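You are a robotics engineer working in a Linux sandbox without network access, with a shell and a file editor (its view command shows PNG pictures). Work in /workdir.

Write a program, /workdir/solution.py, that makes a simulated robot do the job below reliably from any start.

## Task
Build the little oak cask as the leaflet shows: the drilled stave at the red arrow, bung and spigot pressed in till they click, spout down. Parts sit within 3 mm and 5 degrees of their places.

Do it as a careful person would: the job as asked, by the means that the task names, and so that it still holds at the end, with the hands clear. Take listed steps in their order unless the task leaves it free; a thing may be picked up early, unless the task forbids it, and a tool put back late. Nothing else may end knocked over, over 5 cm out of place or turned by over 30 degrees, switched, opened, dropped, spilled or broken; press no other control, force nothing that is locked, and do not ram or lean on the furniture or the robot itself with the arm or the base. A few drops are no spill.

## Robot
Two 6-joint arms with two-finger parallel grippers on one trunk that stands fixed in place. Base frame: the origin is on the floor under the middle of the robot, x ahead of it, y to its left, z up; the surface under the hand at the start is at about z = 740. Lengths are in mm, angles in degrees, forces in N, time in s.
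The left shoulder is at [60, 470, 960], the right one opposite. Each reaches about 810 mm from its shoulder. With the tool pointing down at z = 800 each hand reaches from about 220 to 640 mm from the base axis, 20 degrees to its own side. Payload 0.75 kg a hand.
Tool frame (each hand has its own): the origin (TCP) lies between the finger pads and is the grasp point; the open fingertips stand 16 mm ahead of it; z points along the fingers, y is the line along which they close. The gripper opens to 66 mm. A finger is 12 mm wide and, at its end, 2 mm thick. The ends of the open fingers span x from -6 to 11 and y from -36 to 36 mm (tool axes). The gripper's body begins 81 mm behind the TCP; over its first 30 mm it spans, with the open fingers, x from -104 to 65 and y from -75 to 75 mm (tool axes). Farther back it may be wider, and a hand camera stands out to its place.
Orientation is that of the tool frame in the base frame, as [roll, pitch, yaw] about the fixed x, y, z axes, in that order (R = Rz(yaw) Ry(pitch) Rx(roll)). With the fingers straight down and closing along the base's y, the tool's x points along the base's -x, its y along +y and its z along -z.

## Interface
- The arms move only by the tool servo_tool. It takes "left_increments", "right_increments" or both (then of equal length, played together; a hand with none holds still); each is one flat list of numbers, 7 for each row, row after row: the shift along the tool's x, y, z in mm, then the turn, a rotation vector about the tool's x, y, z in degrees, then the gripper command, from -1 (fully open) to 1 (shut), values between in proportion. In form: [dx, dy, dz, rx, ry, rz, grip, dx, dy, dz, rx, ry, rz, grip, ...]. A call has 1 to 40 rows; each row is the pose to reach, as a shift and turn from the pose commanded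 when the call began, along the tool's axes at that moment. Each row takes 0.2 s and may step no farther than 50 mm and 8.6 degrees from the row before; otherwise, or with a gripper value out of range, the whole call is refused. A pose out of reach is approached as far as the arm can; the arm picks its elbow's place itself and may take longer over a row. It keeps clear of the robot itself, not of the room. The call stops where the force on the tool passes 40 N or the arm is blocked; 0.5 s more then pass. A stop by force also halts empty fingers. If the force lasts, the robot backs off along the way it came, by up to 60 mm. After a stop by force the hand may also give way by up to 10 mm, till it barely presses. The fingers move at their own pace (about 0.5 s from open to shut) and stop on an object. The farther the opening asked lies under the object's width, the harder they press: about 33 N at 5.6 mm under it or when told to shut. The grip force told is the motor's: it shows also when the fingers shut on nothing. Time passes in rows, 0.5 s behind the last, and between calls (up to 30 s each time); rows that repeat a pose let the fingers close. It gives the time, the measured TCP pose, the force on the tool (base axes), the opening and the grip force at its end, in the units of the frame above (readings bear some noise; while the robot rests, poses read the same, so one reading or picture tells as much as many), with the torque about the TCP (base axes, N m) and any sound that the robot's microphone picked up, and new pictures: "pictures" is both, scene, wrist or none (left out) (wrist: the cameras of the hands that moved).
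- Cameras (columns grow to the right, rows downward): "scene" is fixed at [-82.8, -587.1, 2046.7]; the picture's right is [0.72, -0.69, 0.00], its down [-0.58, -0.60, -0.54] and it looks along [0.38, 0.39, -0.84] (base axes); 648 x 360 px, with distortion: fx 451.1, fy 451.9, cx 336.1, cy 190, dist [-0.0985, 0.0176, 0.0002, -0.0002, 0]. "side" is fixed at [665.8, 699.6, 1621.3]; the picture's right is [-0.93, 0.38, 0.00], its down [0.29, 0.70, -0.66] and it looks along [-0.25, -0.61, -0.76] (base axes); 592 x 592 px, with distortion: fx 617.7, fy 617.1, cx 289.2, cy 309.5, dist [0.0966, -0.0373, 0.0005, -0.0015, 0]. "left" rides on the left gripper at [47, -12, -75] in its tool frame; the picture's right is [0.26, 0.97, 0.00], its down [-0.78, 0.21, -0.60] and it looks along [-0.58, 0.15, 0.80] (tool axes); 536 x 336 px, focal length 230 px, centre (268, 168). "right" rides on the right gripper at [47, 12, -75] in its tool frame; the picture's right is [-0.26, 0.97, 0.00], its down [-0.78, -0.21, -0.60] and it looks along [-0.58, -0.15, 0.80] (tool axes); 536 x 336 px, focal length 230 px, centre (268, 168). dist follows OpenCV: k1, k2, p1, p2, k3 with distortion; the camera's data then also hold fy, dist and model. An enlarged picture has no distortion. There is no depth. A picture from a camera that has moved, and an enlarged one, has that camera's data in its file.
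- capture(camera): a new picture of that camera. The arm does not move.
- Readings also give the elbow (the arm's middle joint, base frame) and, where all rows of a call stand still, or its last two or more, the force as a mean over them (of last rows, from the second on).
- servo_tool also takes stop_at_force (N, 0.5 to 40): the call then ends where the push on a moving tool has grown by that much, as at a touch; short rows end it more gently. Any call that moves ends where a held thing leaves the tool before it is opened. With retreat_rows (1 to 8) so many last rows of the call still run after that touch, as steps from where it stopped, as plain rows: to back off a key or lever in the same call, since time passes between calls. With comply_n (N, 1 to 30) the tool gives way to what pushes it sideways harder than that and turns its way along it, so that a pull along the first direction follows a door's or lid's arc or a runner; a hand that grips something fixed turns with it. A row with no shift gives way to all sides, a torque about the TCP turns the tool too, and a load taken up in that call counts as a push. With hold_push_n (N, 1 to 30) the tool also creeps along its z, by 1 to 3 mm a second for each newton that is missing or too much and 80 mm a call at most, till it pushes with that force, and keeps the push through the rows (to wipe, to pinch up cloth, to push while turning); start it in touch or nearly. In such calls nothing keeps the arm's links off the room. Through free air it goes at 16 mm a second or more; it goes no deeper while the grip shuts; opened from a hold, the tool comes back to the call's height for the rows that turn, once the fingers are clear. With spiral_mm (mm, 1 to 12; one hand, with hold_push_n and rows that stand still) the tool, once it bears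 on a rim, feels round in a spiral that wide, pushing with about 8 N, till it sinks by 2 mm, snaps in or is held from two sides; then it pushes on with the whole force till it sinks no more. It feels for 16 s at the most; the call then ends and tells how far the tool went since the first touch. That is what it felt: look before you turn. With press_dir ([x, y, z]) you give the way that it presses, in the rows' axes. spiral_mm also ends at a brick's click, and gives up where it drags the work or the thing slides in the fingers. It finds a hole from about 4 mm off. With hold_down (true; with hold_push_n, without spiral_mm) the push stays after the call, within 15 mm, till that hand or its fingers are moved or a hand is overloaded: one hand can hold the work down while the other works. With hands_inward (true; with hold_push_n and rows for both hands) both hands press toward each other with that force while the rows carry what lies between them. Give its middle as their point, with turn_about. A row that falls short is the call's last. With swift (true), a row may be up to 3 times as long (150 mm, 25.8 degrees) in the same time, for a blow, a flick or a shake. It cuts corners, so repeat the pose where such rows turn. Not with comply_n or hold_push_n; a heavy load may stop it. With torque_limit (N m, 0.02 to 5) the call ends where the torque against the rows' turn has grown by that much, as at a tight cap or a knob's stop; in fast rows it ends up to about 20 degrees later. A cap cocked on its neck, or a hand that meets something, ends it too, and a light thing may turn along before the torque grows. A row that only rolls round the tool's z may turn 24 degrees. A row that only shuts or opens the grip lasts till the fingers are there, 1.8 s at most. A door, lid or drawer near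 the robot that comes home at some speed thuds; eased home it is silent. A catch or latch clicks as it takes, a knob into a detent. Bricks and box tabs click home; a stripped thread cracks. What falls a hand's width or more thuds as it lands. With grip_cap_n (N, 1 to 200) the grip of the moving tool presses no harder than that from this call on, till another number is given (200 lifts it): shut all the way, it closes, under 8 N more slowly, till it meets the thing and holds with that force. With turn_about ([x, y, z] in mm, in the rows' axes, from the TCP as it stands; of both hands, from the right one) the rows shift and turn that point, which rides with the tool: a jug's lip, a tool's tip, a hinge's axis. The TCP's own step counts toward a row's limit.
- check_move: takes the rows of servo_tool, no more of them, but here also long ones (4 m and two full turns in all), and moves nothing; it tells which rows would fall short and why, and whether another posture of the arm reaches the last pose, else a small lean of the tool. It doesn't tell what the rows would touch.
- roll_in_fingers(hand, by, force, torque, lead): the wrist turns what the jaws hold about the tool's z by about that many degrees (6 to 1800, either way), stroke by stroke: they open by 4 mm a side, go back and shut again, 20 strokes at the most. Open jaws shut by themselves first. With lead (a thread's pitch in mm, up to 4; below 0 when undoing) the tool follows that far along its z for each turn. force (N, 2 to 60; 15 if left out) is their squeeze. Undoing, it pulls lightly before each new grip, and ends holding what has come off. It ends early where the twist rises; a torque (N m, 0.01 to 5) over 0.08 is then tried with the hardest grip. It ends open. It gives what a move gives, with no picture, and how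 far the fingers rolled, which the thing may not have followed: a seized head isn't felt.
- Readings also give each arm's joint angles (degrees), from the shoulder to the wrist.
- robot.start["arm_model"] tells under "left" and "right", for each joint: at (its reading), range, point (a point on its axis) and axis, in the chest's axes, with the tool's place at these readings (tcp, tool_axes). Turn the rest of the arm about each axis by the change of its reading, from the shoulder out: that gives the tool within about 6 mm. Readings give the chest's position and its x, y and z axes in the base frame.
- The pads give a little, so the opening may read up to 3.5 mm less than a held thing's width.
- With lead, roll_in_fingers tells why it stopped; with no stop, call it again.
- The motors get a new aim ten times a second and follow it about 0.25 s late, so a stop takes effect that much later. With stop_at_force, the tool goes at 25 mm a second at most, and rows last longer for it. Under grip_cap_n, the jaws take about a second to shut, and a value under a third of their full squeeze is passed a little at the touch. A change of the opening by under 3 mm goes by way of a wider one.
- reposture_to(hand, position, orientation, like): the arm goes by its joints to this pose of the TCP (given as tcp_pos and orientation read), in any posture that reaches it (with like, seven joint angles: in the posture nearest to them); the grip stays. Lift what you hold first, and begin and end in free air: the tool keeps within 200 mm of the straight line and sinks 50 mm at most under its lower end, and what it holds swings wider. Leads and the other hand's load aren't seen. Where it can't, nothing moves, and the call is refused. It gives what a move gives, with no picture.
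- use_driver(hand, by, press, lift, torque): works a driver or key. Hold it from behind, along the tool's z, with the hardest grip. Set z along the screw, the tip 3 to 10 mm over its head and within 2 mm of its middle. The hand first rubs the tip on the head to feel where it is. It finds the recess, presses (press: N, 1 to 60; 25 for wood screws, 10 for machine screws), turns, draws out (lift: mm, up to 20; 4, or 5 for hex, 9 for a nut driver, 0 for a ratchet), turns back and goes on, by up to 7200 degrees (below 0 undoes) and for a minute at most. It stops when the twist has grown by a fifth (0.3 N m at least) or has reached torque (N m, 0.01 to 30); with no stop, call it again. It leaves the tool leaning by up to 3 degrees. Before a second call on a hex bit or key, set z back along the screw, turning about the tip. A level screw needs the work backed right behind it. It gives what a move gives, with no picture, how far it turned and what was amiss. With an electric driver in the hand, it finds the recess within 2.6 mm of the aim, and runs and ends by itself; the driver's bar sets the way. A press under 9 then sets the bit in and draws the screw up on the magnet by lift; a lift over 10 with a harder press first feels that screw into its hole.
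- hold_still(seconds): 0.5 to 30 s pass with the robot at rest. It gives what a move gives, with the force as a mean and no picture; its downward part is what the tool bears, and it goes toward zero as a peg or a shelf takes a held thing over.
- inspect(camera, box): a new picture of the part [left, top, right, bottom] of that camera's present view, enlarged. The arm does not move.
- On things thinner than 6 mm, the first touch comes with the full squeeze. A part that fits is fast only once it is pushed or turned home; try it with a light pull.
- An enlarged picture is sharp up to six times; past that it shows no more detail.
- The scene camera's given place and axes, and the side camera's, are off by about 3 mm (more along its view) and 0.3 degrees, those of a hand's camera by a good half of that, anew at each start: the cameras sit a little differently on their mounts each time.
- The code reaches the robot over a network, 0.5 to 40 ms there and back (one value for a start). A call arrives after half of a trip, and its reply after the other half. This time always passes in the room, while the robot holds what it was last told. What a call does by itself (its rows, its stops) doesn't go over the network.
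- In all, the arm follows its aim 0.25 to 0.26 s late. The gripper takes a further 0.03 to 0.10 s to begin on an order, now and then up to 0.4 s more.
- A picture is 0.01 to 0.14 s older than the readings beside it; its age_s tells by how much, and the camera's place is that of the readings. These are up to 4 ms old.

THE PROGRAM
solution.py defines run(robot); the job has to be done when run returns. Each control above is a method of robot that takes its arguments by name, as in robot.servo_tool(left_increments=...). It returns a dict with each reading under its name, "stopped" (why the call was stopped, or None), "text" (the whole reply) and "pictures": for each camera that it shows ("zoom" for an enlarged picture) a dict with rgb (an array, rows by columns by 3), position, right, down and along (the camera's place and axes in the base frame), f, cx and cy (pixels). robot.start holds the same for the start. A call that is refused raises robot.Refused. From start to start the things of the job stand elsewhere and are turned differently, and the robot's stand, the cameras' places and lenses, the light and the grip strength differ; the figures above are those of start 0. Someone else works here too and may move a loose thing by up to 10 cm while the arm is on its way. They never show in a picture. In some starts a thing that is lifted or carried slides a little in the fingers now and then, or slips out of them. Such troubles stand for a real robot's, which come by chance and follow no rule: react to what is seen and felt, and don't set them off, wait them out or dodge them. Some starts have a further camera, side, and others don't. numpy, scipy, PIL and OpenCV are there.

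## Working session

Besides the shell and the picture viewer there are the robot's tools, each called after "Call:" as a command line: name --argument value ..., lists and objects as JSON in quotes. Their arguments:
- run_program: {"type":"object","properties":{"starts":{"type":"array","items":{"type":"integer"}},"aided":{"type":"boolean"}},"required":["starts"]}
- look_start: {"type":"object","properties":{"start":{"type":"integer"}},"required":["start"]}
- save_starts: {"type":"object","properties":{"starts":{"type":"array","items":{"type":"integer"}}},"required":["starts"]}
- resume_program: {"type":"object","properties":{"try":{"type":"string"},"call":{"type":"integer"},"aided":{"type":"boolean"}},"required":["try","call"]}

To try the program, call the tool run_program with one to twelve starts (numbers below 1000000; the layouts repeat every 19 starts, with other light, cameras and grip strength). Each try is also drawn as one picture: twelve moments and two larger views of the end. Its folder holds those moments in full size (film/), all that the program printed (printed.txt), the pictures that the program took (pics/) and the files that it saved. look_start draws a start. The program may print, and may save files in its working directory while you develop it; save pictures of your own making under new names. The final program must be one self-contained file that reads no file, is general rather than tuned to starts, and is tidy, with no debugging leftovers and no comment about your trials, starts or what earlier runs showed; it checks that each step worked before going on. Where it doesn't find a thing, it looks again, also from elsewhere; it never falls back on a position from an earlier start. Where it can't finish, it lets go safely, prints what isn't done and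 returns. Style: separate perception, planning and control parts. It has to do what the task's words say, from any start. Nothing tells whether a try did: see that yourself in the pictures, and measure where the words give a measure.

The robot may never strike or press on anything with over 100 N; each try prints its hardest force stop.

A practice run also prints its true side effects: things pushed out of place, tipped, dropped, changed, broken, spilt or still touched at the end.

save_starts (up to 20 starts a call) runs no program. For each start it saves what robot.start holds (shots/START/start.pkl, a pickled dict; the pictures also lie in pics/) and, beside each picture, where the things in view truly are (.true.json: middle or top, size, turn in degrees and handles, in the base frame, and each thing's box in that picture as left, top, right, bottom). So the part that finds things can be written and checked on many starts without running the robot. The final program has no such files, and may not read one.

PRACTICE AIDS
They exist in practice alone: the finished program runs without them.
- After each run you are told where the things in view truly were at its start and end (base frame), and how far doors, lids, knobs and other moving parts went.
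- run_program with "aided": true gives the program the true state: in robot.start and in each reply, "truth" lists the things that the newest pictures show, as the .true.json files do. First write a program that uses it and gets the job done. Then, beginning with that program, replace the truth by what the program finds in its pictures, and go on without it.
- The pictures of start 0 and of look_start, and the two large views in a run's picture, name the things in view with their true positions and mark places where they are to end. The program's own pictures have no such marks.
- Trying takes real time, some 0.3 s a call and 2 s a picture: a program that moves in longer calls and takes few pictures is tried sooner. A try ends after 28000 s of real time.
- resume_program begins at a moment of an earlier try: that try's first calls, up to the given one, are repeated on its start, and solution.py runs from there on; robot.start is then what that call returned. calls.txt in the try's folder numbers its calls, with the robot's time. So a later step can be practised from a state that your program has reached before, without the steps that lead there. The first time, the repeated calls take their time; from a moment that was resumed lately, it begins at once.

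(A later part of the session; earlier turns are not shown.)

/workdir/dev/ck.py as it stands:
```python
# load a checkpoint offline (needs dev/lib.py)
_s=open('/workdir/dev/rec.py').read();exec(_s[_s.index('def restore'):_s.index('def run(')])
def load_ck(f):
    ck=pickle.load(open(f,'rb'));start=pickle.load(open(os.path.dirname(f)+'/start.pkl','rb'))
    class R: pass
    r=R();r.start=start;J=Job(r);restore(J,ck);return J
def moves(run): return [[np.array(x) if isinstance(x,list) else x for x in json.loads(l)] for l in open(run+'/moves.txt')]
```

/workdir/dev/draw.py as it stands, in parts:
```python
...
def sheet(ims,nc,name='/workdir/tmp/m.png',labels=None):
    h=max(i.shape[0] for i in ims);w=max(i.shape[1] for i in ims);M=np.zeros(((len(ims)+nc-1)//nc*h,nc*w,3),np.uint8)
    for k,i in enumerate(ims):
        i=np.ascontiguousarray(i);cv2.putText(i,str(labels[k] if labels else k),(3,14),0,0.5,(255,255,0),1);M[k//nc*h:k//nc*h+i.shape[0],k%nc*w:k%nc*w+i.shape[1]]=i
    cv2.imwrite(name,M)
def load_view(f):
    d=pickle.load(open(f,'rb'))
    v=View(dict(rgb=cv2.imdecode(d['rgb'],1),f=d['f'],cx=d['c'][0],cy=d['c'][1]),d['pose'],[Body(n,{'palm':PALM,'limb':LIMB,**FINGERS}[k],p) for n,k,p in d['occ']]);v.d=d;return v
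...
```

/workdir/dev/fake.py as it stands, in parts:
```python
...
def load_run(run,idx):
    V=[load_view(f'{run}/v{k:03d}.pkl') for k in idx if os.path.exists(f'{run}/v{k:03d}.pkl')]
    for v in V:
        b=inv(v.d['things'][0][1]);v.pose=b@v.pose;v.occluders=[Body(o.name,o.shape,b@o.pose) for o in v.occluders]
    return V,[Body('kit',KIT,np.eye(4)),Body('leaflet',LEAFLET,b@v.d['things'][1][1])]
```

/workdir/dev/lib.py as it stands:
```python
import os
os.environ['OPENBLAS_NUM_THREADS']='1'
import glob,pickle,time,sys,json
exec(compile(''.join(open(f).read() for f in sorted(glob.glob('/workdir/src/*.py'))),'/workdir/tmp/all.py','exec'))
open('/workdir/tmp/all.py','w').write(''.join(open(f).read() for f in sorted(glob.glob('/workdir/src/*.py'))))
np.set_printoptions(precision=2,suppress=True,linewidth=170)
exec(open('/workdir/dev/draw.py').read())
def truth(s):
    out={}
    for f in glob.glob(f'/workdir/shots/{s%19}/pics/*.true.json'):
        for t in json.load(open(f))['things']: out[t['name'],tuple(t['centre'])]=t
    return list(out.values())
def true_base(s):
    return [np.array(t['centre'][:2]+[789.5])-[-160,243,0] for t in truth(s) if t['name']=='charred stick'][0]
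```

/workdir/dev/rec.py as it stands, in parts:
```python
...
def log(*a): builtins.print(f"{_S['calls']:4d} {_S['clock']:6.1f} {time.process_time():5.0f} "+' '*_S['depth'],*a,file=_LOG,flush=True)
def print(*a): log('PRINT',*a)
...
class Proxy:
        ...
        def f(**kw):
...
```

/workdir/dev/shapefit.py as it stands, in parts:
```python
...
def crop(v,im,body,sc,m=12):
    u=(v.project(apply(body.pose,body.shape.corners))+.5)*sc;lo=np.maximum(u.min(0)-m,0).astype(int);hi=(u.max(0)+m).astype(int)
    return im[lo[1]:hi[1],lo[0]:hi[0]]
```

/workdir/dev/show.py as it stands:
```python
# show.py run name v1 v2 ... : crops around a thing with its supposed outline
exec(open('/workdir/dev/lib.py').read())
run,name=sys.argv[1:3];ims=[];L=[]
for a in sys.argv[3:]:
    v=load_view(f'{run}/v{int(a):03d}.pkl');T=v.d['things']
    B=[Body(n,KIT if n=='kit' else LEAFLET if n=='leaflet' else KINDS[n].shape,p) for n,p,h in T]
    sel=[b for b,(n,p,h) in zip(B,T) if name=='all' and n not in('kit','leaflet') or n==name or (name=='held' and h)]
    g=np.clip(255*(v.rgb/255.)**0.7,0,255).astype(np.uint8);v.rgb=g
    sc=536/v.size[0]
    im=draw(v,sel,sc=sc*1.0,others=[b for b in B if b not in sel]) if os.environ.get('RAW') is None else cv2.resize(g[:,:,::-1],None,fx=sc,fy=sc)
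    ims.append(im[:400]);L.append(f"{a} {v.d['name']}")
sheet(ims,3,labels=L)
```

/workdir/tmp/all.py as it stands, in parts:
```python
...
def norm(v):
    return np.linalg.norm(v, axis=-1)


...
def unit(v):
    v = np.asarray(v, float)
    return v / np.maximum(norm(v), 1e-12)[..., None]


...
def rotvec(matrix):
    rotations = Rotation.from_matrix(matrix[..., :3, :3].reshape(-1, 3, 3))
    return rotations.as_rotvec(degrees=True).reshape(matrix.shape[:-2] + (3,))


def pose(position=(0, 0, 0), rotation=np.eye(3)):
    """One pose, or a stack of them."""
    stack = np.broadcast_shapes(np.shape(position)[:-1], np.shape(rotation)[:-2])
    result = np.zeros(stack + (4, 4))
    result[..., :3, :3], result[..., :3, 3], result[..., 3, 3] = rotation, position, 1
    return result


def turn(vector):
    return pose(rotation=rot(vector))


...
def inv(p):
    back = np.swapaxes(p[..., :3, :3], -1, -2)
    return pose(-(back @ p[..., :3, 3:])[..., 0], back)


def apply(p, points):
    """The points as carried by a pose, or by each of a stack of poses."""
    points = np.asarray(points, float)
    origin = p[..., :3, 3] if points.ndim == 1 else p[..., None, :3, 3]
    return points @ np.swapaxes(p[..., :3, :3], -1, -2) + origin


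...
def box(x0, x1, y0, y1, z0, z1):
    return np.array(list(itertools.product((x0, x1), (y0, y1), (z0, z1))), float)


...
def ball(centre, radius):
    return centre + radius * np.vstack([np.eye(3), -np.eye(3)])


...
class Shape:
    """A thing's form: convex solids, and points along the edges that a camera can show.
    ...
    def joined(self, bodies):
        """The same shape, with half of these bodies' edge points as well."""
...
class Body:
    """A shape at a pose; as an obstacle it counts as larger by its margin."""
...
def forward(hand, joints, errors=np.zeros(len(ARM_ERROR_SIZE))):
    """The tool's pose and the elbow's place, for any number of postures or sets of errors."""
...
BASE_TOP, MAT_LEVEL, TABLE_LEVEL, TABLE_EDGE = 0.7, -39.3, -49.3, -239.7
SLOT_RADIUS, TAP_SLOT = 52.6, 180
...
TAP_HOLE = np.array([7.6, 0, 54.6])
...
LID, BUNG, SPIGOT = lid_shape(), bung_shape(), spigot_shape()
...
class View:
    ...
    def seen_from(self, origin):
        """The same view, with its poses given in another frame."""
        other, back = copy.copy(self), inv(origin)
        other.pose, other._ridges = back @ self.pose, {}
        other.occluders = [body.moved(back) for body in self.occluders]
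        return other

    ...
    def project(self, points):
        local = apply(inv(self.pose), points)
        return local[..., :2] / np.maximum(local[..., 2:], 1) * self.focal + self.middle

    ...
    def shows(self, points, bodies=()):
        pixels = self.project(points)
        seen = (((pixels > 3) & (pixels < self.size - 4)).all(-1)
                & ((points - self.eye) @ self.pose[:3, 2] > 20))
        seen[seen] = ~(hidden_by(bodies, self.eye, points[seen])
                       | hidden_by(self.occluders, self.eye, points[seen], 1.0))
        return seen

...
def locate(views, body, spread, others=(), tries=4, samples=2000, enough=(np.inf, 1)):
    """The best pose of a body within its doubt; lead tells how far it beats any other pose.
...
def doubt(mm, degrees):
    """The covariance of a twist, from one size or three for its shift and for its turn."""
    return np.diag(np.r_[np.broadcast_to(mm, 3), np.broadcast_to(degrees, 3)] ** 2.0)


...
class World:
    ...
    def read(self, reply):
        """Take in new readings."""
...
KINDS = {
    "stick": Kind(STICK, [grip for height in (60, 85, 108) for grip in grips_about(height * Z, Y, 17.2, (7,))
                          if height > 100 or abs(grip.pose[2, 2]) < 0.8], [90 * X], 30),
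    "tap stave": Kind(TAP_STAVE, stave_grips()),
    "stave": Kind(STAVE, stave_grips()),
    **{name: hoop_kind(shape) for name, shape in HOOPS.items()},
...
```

```bash
cd /workdir; awk '$1>=605 && $1<=650' runs/023_start52/log.txt | grep -E " v[0-9]+ " | cut -c1-120; timeout 100 python -u dev/show.py runs/023_start52 held 283 284 285 286 287 288 289 290 291 292 309 312
```

```text
 605 1240.7   297  v286 right f230 | kit 196/0.66/196 d0.4,0.2 | stave NO 2/0.51/2
 609 1259.9   302  v287 left f230 | kit 198/0.60/198 d0.6,0.0 | stave 42/0.75/43 d1.9,1.5
 610 1259.9   303  v288 left f563 | kit 41/0.48/42 d0.1,0.0 | stave 48/0.76/49 d2.2,1.5
 613 1270.9   303  v289 left f230 | kit 116/0.58/116 d0.8,0.1 | stave 19/0.70/19 d0.5,0.0
 614 1270.9   304   v290 left f838 | kit 35/0.46/14 d0.5,0.1 | stave 15/0.62/15 d0.7,0.3
 616 1274.3   305   v291 left f813 | kit 30/0.43/9 d0.6,0.2 | stave 31/0.66/7 d0.8,0.3
 618 1279.8   307   v292 left f230 | kit 119/0.50/120 d2.4,0.4 | stave NO -0/0.25/-0 | stave 26/0.56/25 d11.7,9.5
 619 1279.8   307   v293 left f893 | kit 34/0.48/35 d0.3,0.1 | stave 21/0.66/21 d3.5,3.8
 621 1284.3   308   v294 left f878 | kit 30/0.47/4 d1.3,0.1 | stave NO -3/0.19/-2
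 622 1284.3   308   v295 left f868 | kit 32/0.47/9 d0.1,0.0 | stave NO -0/0.28/-3
 624 1289.5   310   v296 left f230 | kit 152/0.57/152 d1.0,0.3 | stave 13/0.72/14 d1.8,0.4
 625 1289.5   310  v297 left f956 | kit 20/0.52/11 d0.3,0.2 | stave 11/0.96/11 d0.1,0.3
 630 1300.3   311   v298 left f230 | kit 68/0.51/68 d0.4,0.2 | stave 25/0.94/13 d0.9,0.1
 631 1300.3   312  v299 left f649 | kit 38/0.55/38 d0.5,0.0 | stave 19/0.93/19 d0.5,0.2
 636 1309.8   315   v300 left f230 | kit 62/0.51/64 d1.1,0.4 | stave 40/0.69/41 d7.0,8.4
 637 1309.8   315   v301 left f663 | kit 36/0.53/37 d0.3,0.2 | stave 36/0.73/0 d2.7,3.3
 639 1314.0   315   v302 left f442 | kit 89/0.53/89 d0.2,0.1 | stave 48/0.69/2 d6.1,0.8
 641 1321.6   318   v303 left f230 | kit 192/0.55/192 d2.0,0.3 | stave NO 2/0.35/2 | stave 16/0.88/13 d6.8,1.6
 642 1321.6   318   v304 left f868 | kit 21/0.42/21 d0.5,0.0 | stave 26/0.91/3 d0.2,2.1
 644 1324.7   319   v305 left f927 | kit NO 20/0.41/1 | stave NO -4/0.18/-4
 645 1324.7   319   v306 left f927 | kit 20/0.41/2 d0.5,0.1 | stave NO 3/0.69/3
 647 1330.0   322   v307 left f230 | kit 123/0.50/124 d2.4,0.3 | stave 27/0.75/21 d8.6,4.7
 648 1330.0   322   v308 left f598 | kit 23/0.33/24 d0.1,0.1 | stave 25/0.79/25 d1.7,1.5
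 650 1333.2   322   v309 left f677 | kit 38/0.42/8 d1.0,0.2 | stave NO 20/0.81/1
```

View /workdir/tmp/m.png

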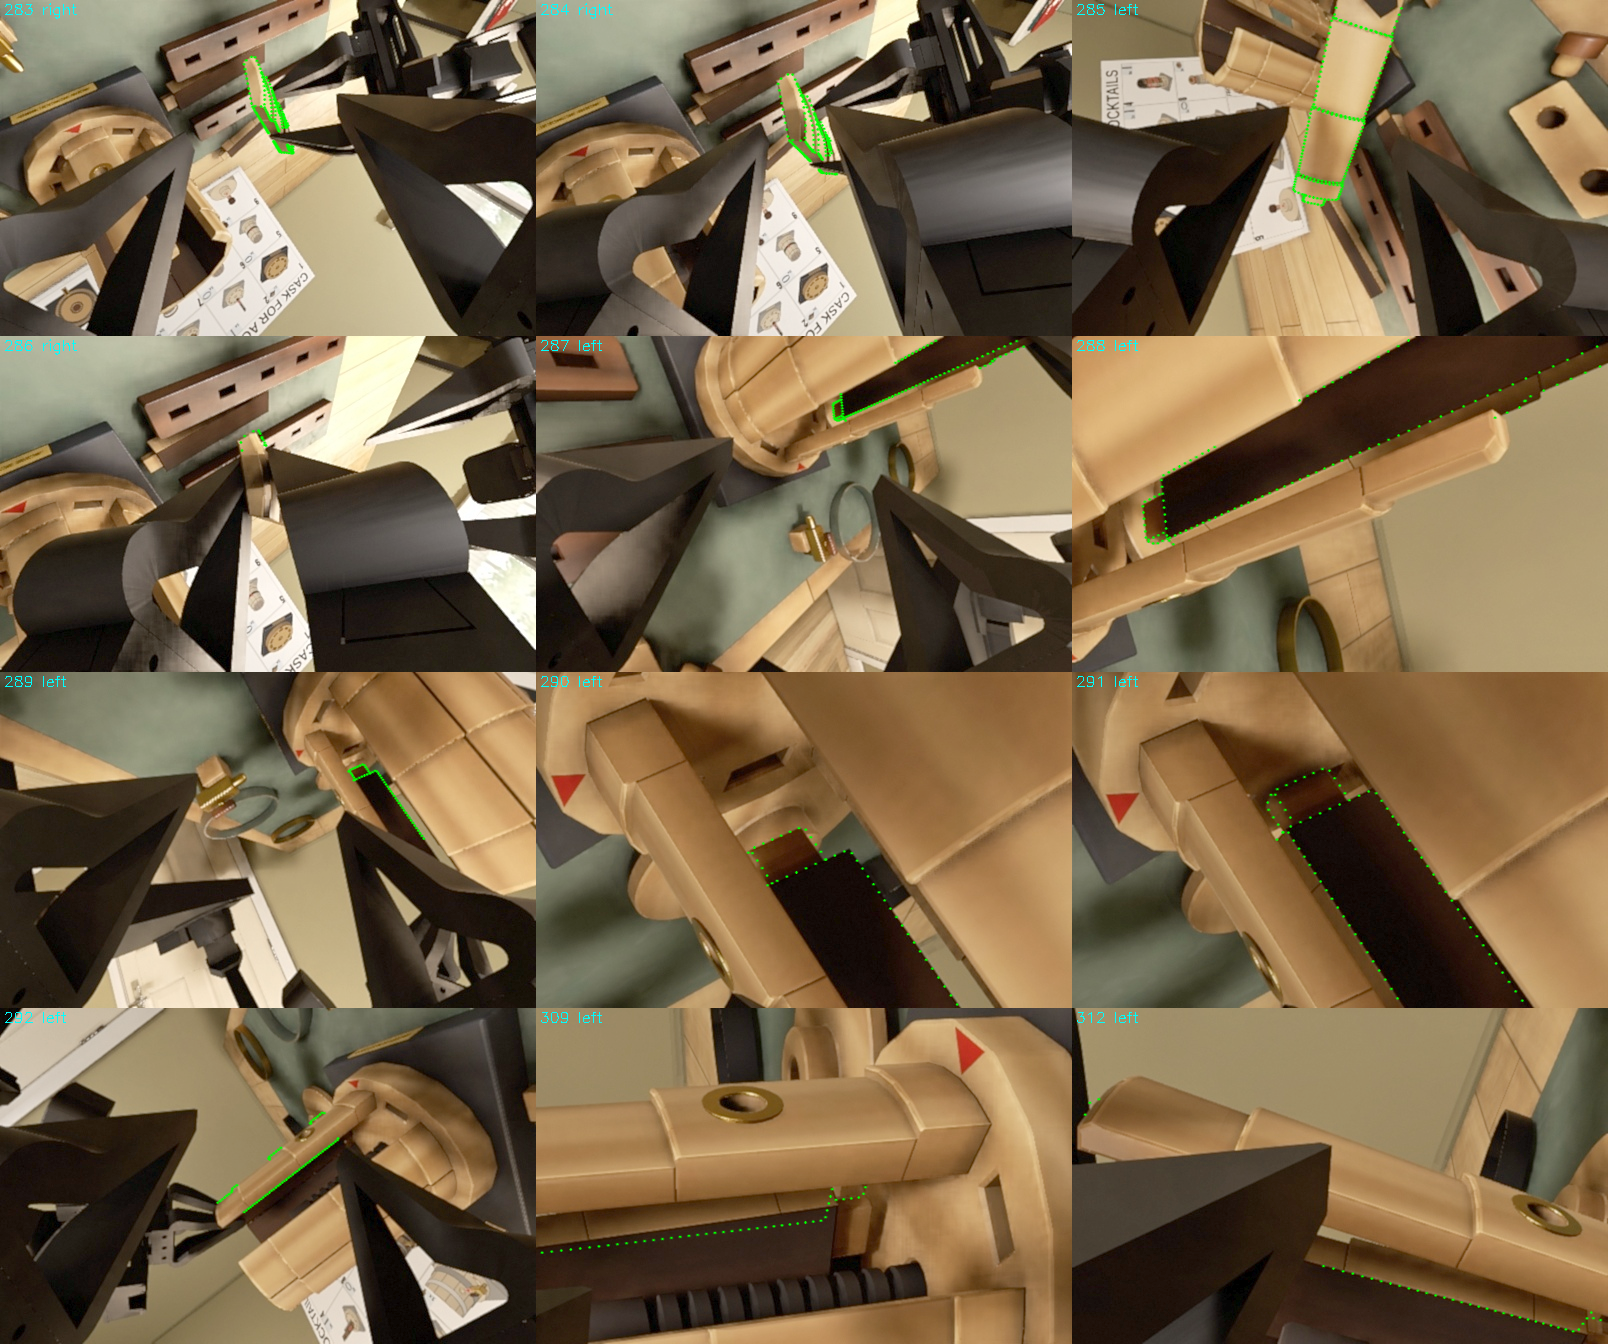

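```bash
cd /workdir; python - <<'E'
from PIL import Image
ims=[Image.open(f'runs/{r}/film.png').crop((0,620,640,980)) for r in ('022_start19','022_start20','022_start21','022_start22')]
M=Image.new('RGB',(1920,1080))
for k,i in enumerate(ims):M.paste(i.resize((960,540),Image.LANCZOS),(k%2*960,k//2*540))
M.save('tmp/m.png')
E
cat > tmp/a.py <<'E'
exec(open('dev/lib.py').read())
for s in (0,1,2,3):print(s,true_base(s))
E
python tmp/a.py; for f in runs/02[23]*/log.txt; do echo -n "$f "; awk '/== CK/{k=$(NF-2); if(k!=p&&n>1)printf "%s:%d ",p,n; if(k!=p)n=0; p=k} /pass_on/{n++} END{print ""}' $f; done
```

```text
0 [518.  -20.  789.5]
1 [568.   30.  789.5]
2 [518.   30.  789.5]
3 [518.  -70.  789.5]
runs/022_start19/log.txt S(0):2 S(72):2 S(-144):2 
runs/022_start20/log.txt S(0):2 S(36):2 S(72):2 S(108):2 S(-108):5 S(144):2 S(-144):2 
runs/022_start21/log.txt S(36):2 S(72):2 S(-108):2 S(-144):2 
runs/022_start22/log.txt S(0):4 S(36):2 S(72):3 
runs/022_start23/log.txt S(36):2 
runs/022_start26/log.txt S(36):2 S(72):2 
runs/022_start28/log.txt S(0):2 S(36):2 S(72):3 
runs/022_start32/log.txt 
runs/022_start33/log.txt S(0):2 S(36):2 S(72):2 S(108):3 
runs/022_start34/log.txt S(36):2 S(72):2 S(108):2 S(-108):2 S(144):4 
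runs/023_start24/log.txt S(36):2 S(72):3 S(108):2 S(-144):2 
runs/023_start27/log.txt S(72):2 S(108):2 S(-108):3 S(-144):2 
runs/023_start29/log.txt S(72):2 S(144):2 
runs/023_start30/log.txt S(-36):3 S(108):2 S(-144):2 
runs/023_start31/log.txt 
runs/023_start37/log.txt S(72):3 S(108):2 S(-144):2 
runs/023_start45/log.txt S(36):2 S(-36):3 S(72):3 S(-108):3 
runs/023_start47/log.txt S(0):2 S(-72):3 
runs/023_start52/log.txt S(36):2 S(72):2 S(-108):8 S(144):2 
runs/023_start53/log.txt S(36):2 S(72):2 S(108):2 S(-108):2 S(-144):2 
```

View /workdir/tmp/m.png

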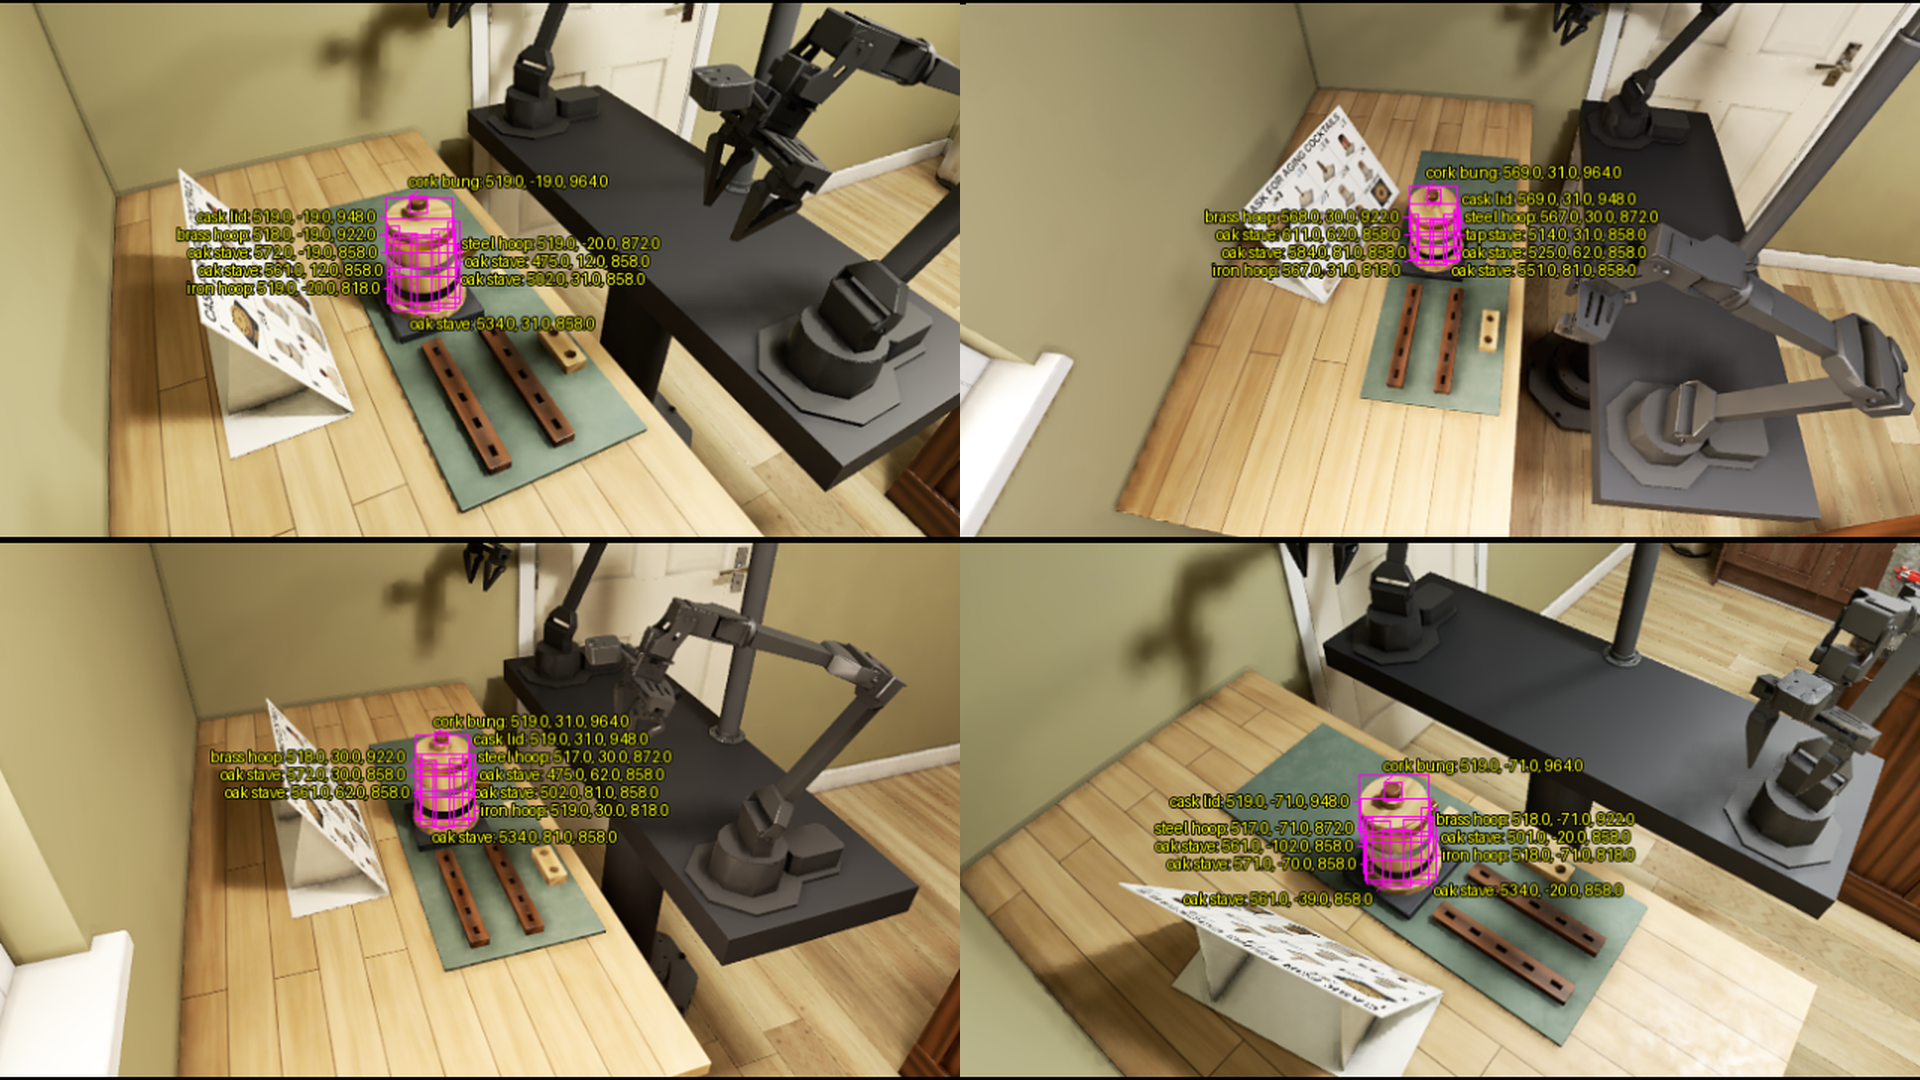

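```bash
cd /workdir; cat > tmp/a.py <<'E'
exec(open('dev/lib.py').read());exec(open('dev/ck.py').read())
for run,a,b in (('022_start19',828,837),('022_start20',979,988),('022_start21',866,874),('022_start22',1047,1056),('023_start24',861,870),('023_start29',815,824)):
    print(run);p0=None
    for m in moves('runs/'+run):
        if a<=m[0]<=b:
            T=forward(m[1],m[4])[0];A=forward(m[1],m[3])[0]
            if p0 is None:p0=T
            print('  ',m[0],m[1],'tcp',(T-p0)[:3,3].round(1),'rot',rotvec(T@inv(p0)).round(1),'aim',(A-T)[:3,3].round(0),'dq',(m[3]-m[4]).round(1),'F',m[5],m[7])
E
timeout 100 python -u tmp/a.py
```

```text
022_start19
   830 left tcp [0. 0. 0.] rot [0. 0. 0.] aim [ 5. -4. 14.] dq [ 0.2 -0.5 -1.4  0.2  0.2  0.3] F [-5.3  8.9  0.1] 15.0
   831 left tcp [7.2 0.7 0.9] rot [-0.5 -0.5  0.2] aim [15.  4. 16.] dq [ 1.3 -0.6 -1.4  0.6  0.5 -0.2] F [-5.1  4.5 -0.4] 15.0
   834 left tcp [11.1 -0.   1. ] rot [-0.5 -0.   0.4] aim [39. 21. 19.] dq [ 3.9 -0.8 -1.4  1.3 -0.3  0.2] F [-14.2   8.7   0.8] 15.0
   835 left tcp [ 9.  -0.3  0.7] rot [-0.2  0.2  0.4] aim [ 4. -4. 17.] dq [ 0.1 -1.1 -0.8  0.2 -0.1  0.1] F [-3.4  6.3 -2. ] 15.0
   836 left tcp [ 8.9 -0.3  0.7] rot [-0.2  0.3  0.4] aim [ 4. -4. 17.] dq [ 0.1 -1.1 -0.8  0.4 -0.2  0. ] F [-2.6  5.4 -0.5] 28.9
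   837 left tcp [-23.1  -0.6  45.9] rot [0.5 0.4 0.5] aim [-1. -4. 24.] dq [-0.2 -2.  -0.7 -0.2  0.4  0.3] F [ 5.5 -9.7 -0.4] 28.9
022_start20
   981 left tcp [0. 0. 0.] rot [0. 0. 0.] aim [ 6. -2. 13.] dq [ 0.5 -0.8 -0.9 -0.2 -0.2  0.7] F [-4.5  7.6  1.1] 15.0
   982 left tcp [4.3 2.7 0.7] rot [0.1 0.1 0.4] aim [15.  5. 18.] dq [ 1.4 -1.  -1.   0.5 -0.   0.3] F [-6.7  5.4 -0.6] 15.0
   985 left tcp [10.4  2.8  1.1] rot [-0.5  0.3  0. ] aim [33. 20. 19.] dq [ 3.5 -0.5 -1.9  0.8  0.4  0.4] F [-11.7   4.7   0.5] 15.0
   986 left tcp [9.3 1.2 1. ] rot [-0.6  0.5 -0.1] aim [ 4. -2. 18.] dq [ 0.1 -1.5 -0.3  0.5  0.  -0. ] F [ 0.7 -2.3 -2.3] 15.0
   987 left tcp [9.3 1.3 1. ] rot [-0.6  0.5 -0.1] aim [ 4. -2. 18.] dq [ 0.1 -1.4 -0.3  0.5  0.   0. ] F [ 1.  -3.9 -1.2] 29.2
   988 left tcp [-33.4   0.4  41.4] rot [0.  0.4 0.1] aim [-1. -3. 22.] dq [-0.1 -2.4  0.3  0.1 -0.4 -0.4] F [ 4.5 -8.  -1.9] 29.2
022_start21
   866 left tcp [0. 0. 0.] rot [0. 0. 0.] aim [ 7. -4. 12.] dq [ 0.4 -0.4 -1.5 -0.2  0.2  0.5] F [-5.   6.9  0.7] 15.0
   867 left tcp [6.5 1.2 0.6] rot [ 0.  -0.3  0.1] aim [15.  3. 15.] dq [ 1.3 -0.7 -1.2  0.5 -0.   0. ] F [-6.   4.5 -0.4] 15.0
   871 left tcp [12.7  1.5  1.6] rot [-0.3 -0.   0.2] aim [33. 15. 18.] dq [ 3.4 -0.6 -1.7  1.  -0.3  0.3] F [-13.6   7.5   0.9] 15.0
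   872 left tcp [11.1  0.3  1.3] rot [-0.3  0.1  0.1] aim [ 6. -3. 16.] dq [ 0.2 -1.1 -0.9  0.3  0.1  0.1] F [ 1.1 -3.7 -0.8] 15.0
   873 left tcp [11.4  0.3  1.3] rot [-0.4  0.1  0.1] aim [ 5. -3. 16.] dq [ 0.2 -1.1 -0.9  0.3  0.1  0.1] F [ 1.2 -3.   0.1] 28.1
   874 left tcp [-20.1   0.1  49.2] rot [-0.   0.4  0.1] aim [ 1. -4. 21.] dq [-0.1 -1.9 -0.5 -0.1  0.2  0.6] F [ 5.  -7.5 -1.4] 28.1
022_start22
   1049 right tcp [0. 0. 0.] rot [0. 0. 0.] aim [ 6.  4. 11.] dq [-0.3 -0.6 -0.9 -0.4 -0.3  0.2] F [-4.1 -5.8  0.3] 15.1
   1050 right tcp [ 5.1 -0.6  0.9] rot [ 0.9 -0.3 -0.7] aim [14. -1. 17.] dq [-1.1 -1.  -1.1 -0.8  0.1  0.4] F [-3.5 -0.6 -1.1] 15.1
   1053 right tcp [12.2 -1.5  2.1] rot [ 0.7 -0.5 -0.6] aim [ 29. -13.  15.] dq [-3.1 -0.4 -1.9 -0.6  0.2 -0.9] F [-13.4  -6.9   0.7] 15.1
   1054 right tcp [10.2  0.8  2.1] rot [ 0.8 -0.7 -0.6] aim [ 5.  2. 14.] dq [-0.4 -1.2 -0.5  0.  -0.2 -0.6] F [ 0.8  2.2 -0.3] 15.1
   1055 right tcp [10.3  0.5  1.9] rot [ 0.6 -0.6 -0.3] aim [ 5.  2. 14.] dq [-0.3 -1.2 -0.5 -0.1 -0.2 -0.1] F [0.6 1.4 0. ] 28.1
   1056 right tcp [-20.    0.6  51.4] rot [ 0.5 -0.4 -0.4] aim [-1.  3. 18.] dq [ 0.4 -1.8 -0.1 -0.2  0.1 -0.3] F [ 4.4  6.6 -2.9] 28.1
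023_start24
   862 left tcp [0. 0. 0.] rot [0. 0. 0.] aim [ 6. -4. 13.] dq [ 0.3 -0.8 -0.7  0.1 -0.4  0.3] F [-3.8  6.7  0.3] 15.0
   863 left tcp [5.7 1.9 2. ] rot [-0.1 -0.3  0.2] aim [15.  2. 20.] dq [ 1.3 -1.5 -0.8  0.7 -0.4 -0.4] F [-5.7  4.6 -3.4] 15.0
   866 left tcp [11.8  1.8  3. ] rot [-0.3 -0.1 -0.1] aim [33. 15. 16.] dq [ 3.3 -0.6 -1.4  1.5 -0.3  0. ] F [-13.6   7.    0.9] 15.0
   867 left tcp [37.5 18.2  5.5] rot [-0.8 -1.   2.4] aim [29. 15. 23.] dq [ 2.9 -1.4 -1.2  1.3 -0.1 -0.5] F [-6.5  0.2 -6.4] 15.1
   868 left tcp [38.5 18.9  5.7] rot [-0.6 -1.1  2.3] aim [ 9. -1. 19.] dq [ 0.7 -1.3 -0.8  0.4 -0.2 -0.1] F [-4.2  2.8 -0.4] 15.1
   869 left tcp [41.9 22.   5.9] rot [-0.6 -1.1  2.8] aim [ 6. -4. 18.] dq [ 0.2 -1.3 -0.7  0.4 -0.3 -0.1] F [-2.3  2.8 -0.8] 29.3
   870 left tcp [11.1 21.4 53.1] rot [-0.1 -0.8  2.8] aim [-2. -4. 21.] dq [-0.4 -2.3  0.2  0.1 -0.1  0.3] F [ 5.  -6.5 -2.2] 29.3
023_start29
   816 left tcp [0. 0. 0.] rot [0. 0. 0.] aim [ 6. -3. 12.] dq [ 0.4 -0.7 -0.8  0.2 -0.3  0.4] F [-2.4  7.6  0.1] 15.2
   817 left tcp [7.3 1.3 1. ] rot [-0.3 -0.3  0.1] aim [16.  3. 17.] dq [ 1.3 -1.  -1.   0.9  0.2 -0.1] F [-2.7  1.1 -1.1] 15.2
   820 left tcp [13.1  0.8  2.4] rot [-0.6 -0.2 -0.1] aim [39. 18. 15.] dq [ 3.7 -0.6 -1.1  1.7 -0.2 -0.2] F [-13.5   7.3   1.5] 15.2
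   821 left tcp [39.4 14.5  4.6] rot [-1.2 -1.1  2.2] aim [39. 20. 25.] dq [ 3.8 -1.5 -1.2  1.7  0.2 -0.7] F [-10.3   2.8  -2.1] 15.8
   822 left tcp [39.5 14.2  5. ] rot [-1.2 -1.1  2.1] aim [12.  1. 18.] dq [ 0.9 -1.2 -0.7  0.8 -0.1 -0.1] F [-5.1  4.  -0.5] 15.8
   823 left tcp [45.9 17.9  6.1] rot [-1.1 -1.5  2.6] aim [ 5. -3. 17.] dq [ 0.2 -1.2 -0.6  0.4 -0.1 -0.1] F [-1.5  2.8 -0.9] 28.8
   824 left tcp [16.3 19.3 51.4] rot [-0.3 -1.1  2.8] aim [-2. -6. 27.] dq [-0.5 -2.4 -0.4  0.1 -0.2  0.3] F [ 2.1 -2.6 -3.2] 28.8
```

```bash
cd /workdir; cat > tmp/a.py <<'E'
exec(open('dev/lib.py').read());exec(open('dev/ck.py').read())
import re
ims=[];L=[]
for run in ('022_start19','022_start20','022_start21','022_start22','023_start27','023_start29','023_start37','023_start24'):
    run='runs/'+run;txt=open(run+'/log.txt').read();tail=txt[txt.rindex('heard: snap'):];ids=[int(k) for k in re.findall(r' v(\d+) ',tail)][:6]
    V=[load_view(f'{run}/v{k:03d}.pkl') for k in ids];V=[v.seen_from(v.d['things'][0][1]) for v in V]
    T=V[0].d['things'];K=inv(T[0][1]);B=[Body(n,KINDS[n].shape,K@p) for n,p,h in T if n in KINDS]
    cask=Shape(blocks=[box(-1,1,-1,1,-1,1)]).joined([b for b in B if 'stave' in b.name]) if 0 else None
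    goal=pose(BASE_TOP*Z)@turn(180*Z)@pose(SLOT_RADIUS*X)@pose(TAP_HOLE)@turn(180*Z)
    sh=np.array([23,15,0]) if '023' in run else 0*X
    best=[]
    for v in V:
        p=apply(goal,-5*X)+sh
        d=unit(v.eye-p)
        if v.shows(np.array([p-10*X]),[])[0]:best.append((abs(d[0])+norm(v.eye-p)/v.focal,v,p))
    for _,v,p in sorted(best,key=lambda b:b[0])[:2]:
        px=v.project(ball(p,42));sc=380/np.ptp(px,axis=0).max();im=cv2.resize(np.clip(255*(v.rgb/255.)**0.7,0,255).astype(np.uint8)[...,::-1],None,fx=sc,fy=sc,interpolation=cv2.INTER_CUBIC)
        ims.append(cv2.getRectSubPix(im,(380,380),tuple(map(float,v.project(p)*sc))));L.append(run[5:]+v.d['name'])
    if '022' in run:
        o=[b for b in B if b.name!='spigot'];f=locate(V,Body('',SPIGOT,goal),doubt(2,3),o);print(run,(inv(goal)@f.pose)[:3,3],rotvec(inv(goal)@f.pose),f.score,f.share)
sheet(ims,4,labels=L)
E
timeout 100 python -u tmp/a.py
```

```text
runs/022_start19 [-0.02  0.37  0.32] [0.72 0.17 0.51] 74.47318955123525 0.5517327459356984
runs/022_start20 [-2.47  0.19 -0.43] [ 0.36 -7.76  0.  ] 83.61800545243108 0.4964259204105988
runs/022_start21 [-2.91  0.05 -0.18] [-0.28 -7.51  0.5 ] 73.58292064585619 0.5733958634471248
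runs/022_start22 [-3.4   0.75 -0.91] [-0.51 -7.11  1.3 ] 53.956980820676414 0.45270146337806594
```

View /workdir/tmp/m.png

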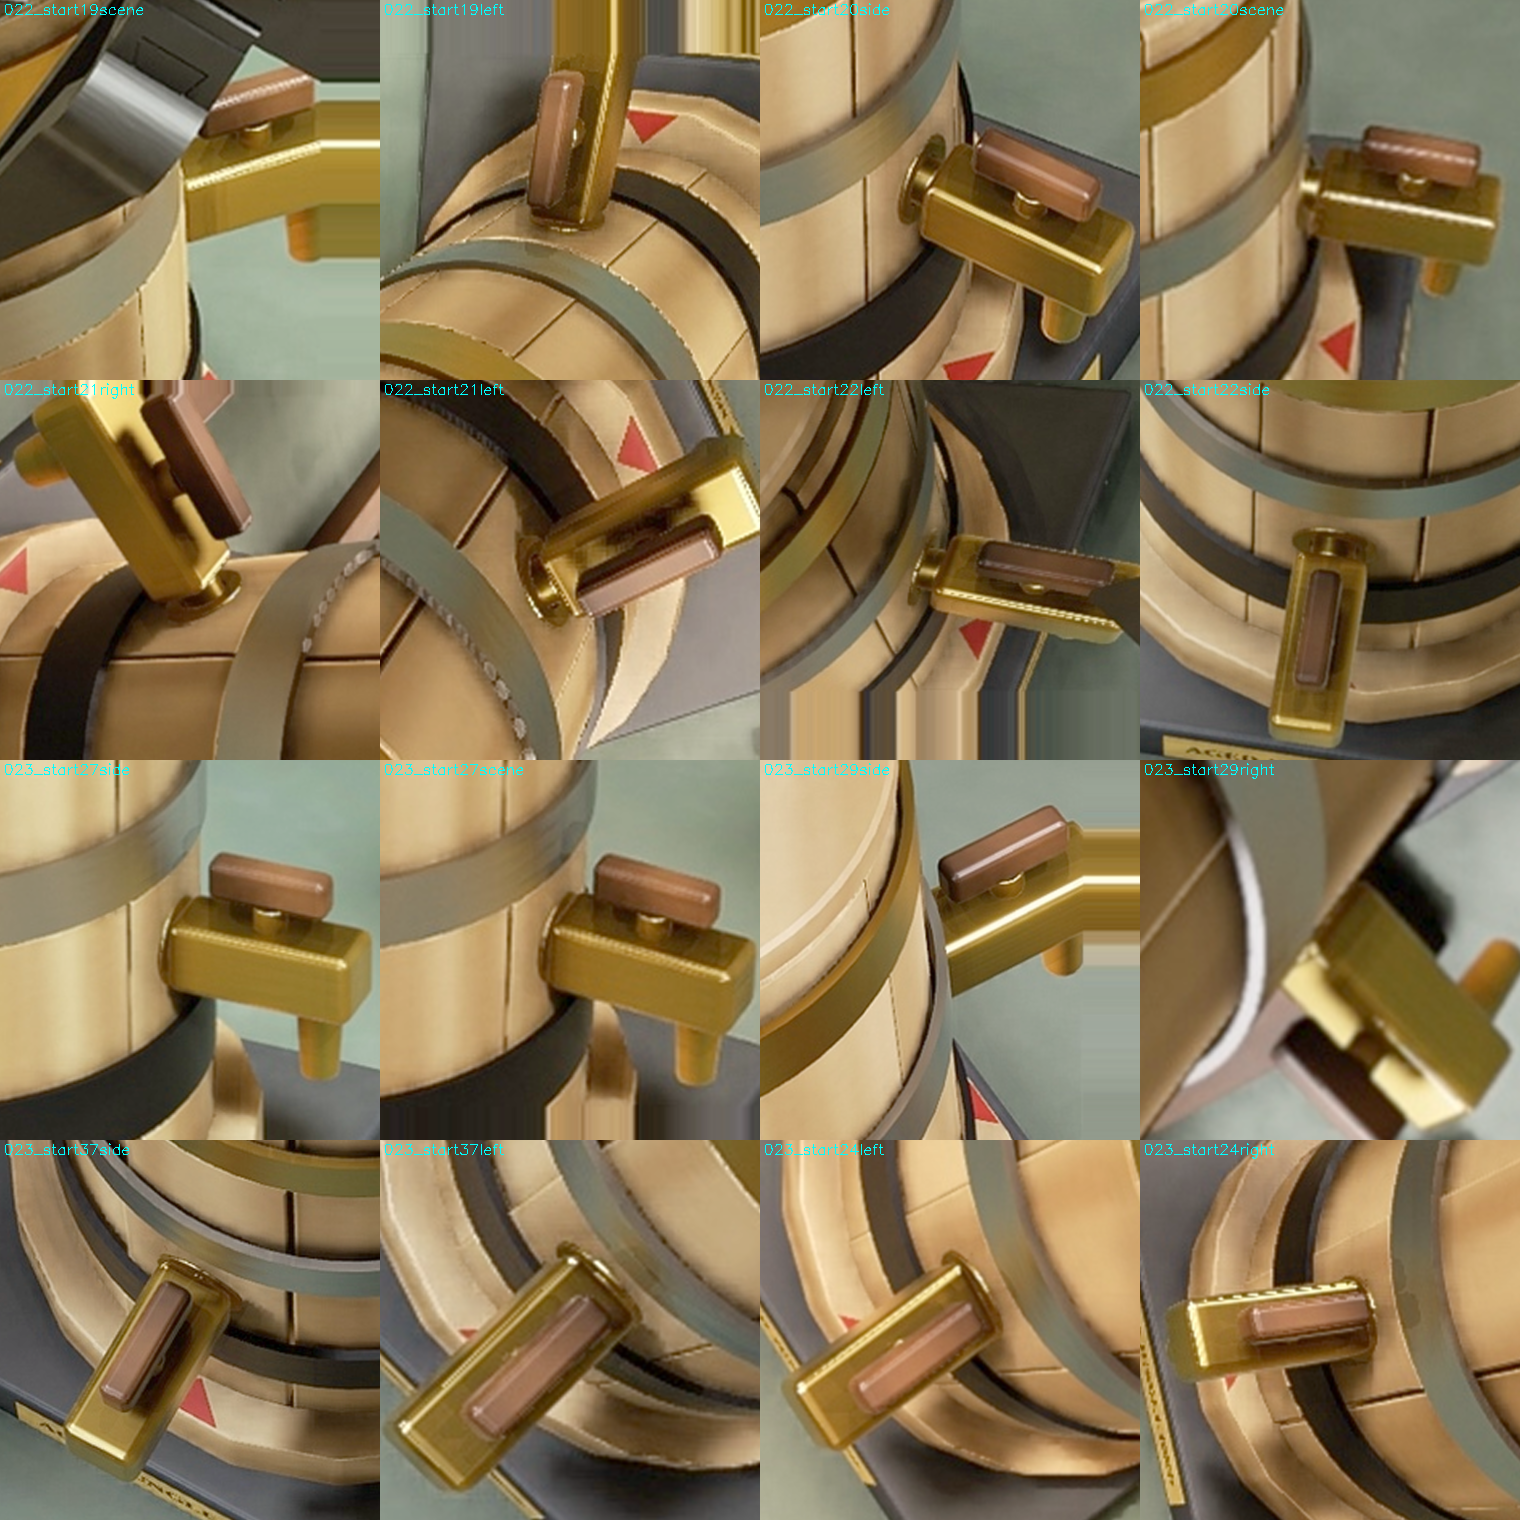

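```bash
cd /workdir && wc -l src/*.py && ls && ls runs | tail -30
```

```text
   296 src/a_geom.py
    75 src/b_arm.py
   138 src/c_kit.py
   222 src/d_vision.py
   217 src/e_world.py
   259 src/f_find.py
   183 src/g1_plan.py
   590 src/g2_grips.py
   256 src/h_control.py
   326 src/i_eyes.py
   309 src/j_skills.py
   240 src/k_job.py
  3111 total
dev
old
pics
runs
shots
solution.py
src
start0
tmp
019_start6
020_start0
021_start0
021_start13
021_start14
021_start17
021_start2
021_start3
021_start4
021_start7
022_start19
022_start20
022_start21
022_start22
022_start23
022_start26
022_start28
022_start32
022_start33
022_start34
023_start24
023_start27
023_start29
023_start30
023_start31
023_start37
023_start45
023_start47
023_start52
023_start53
```

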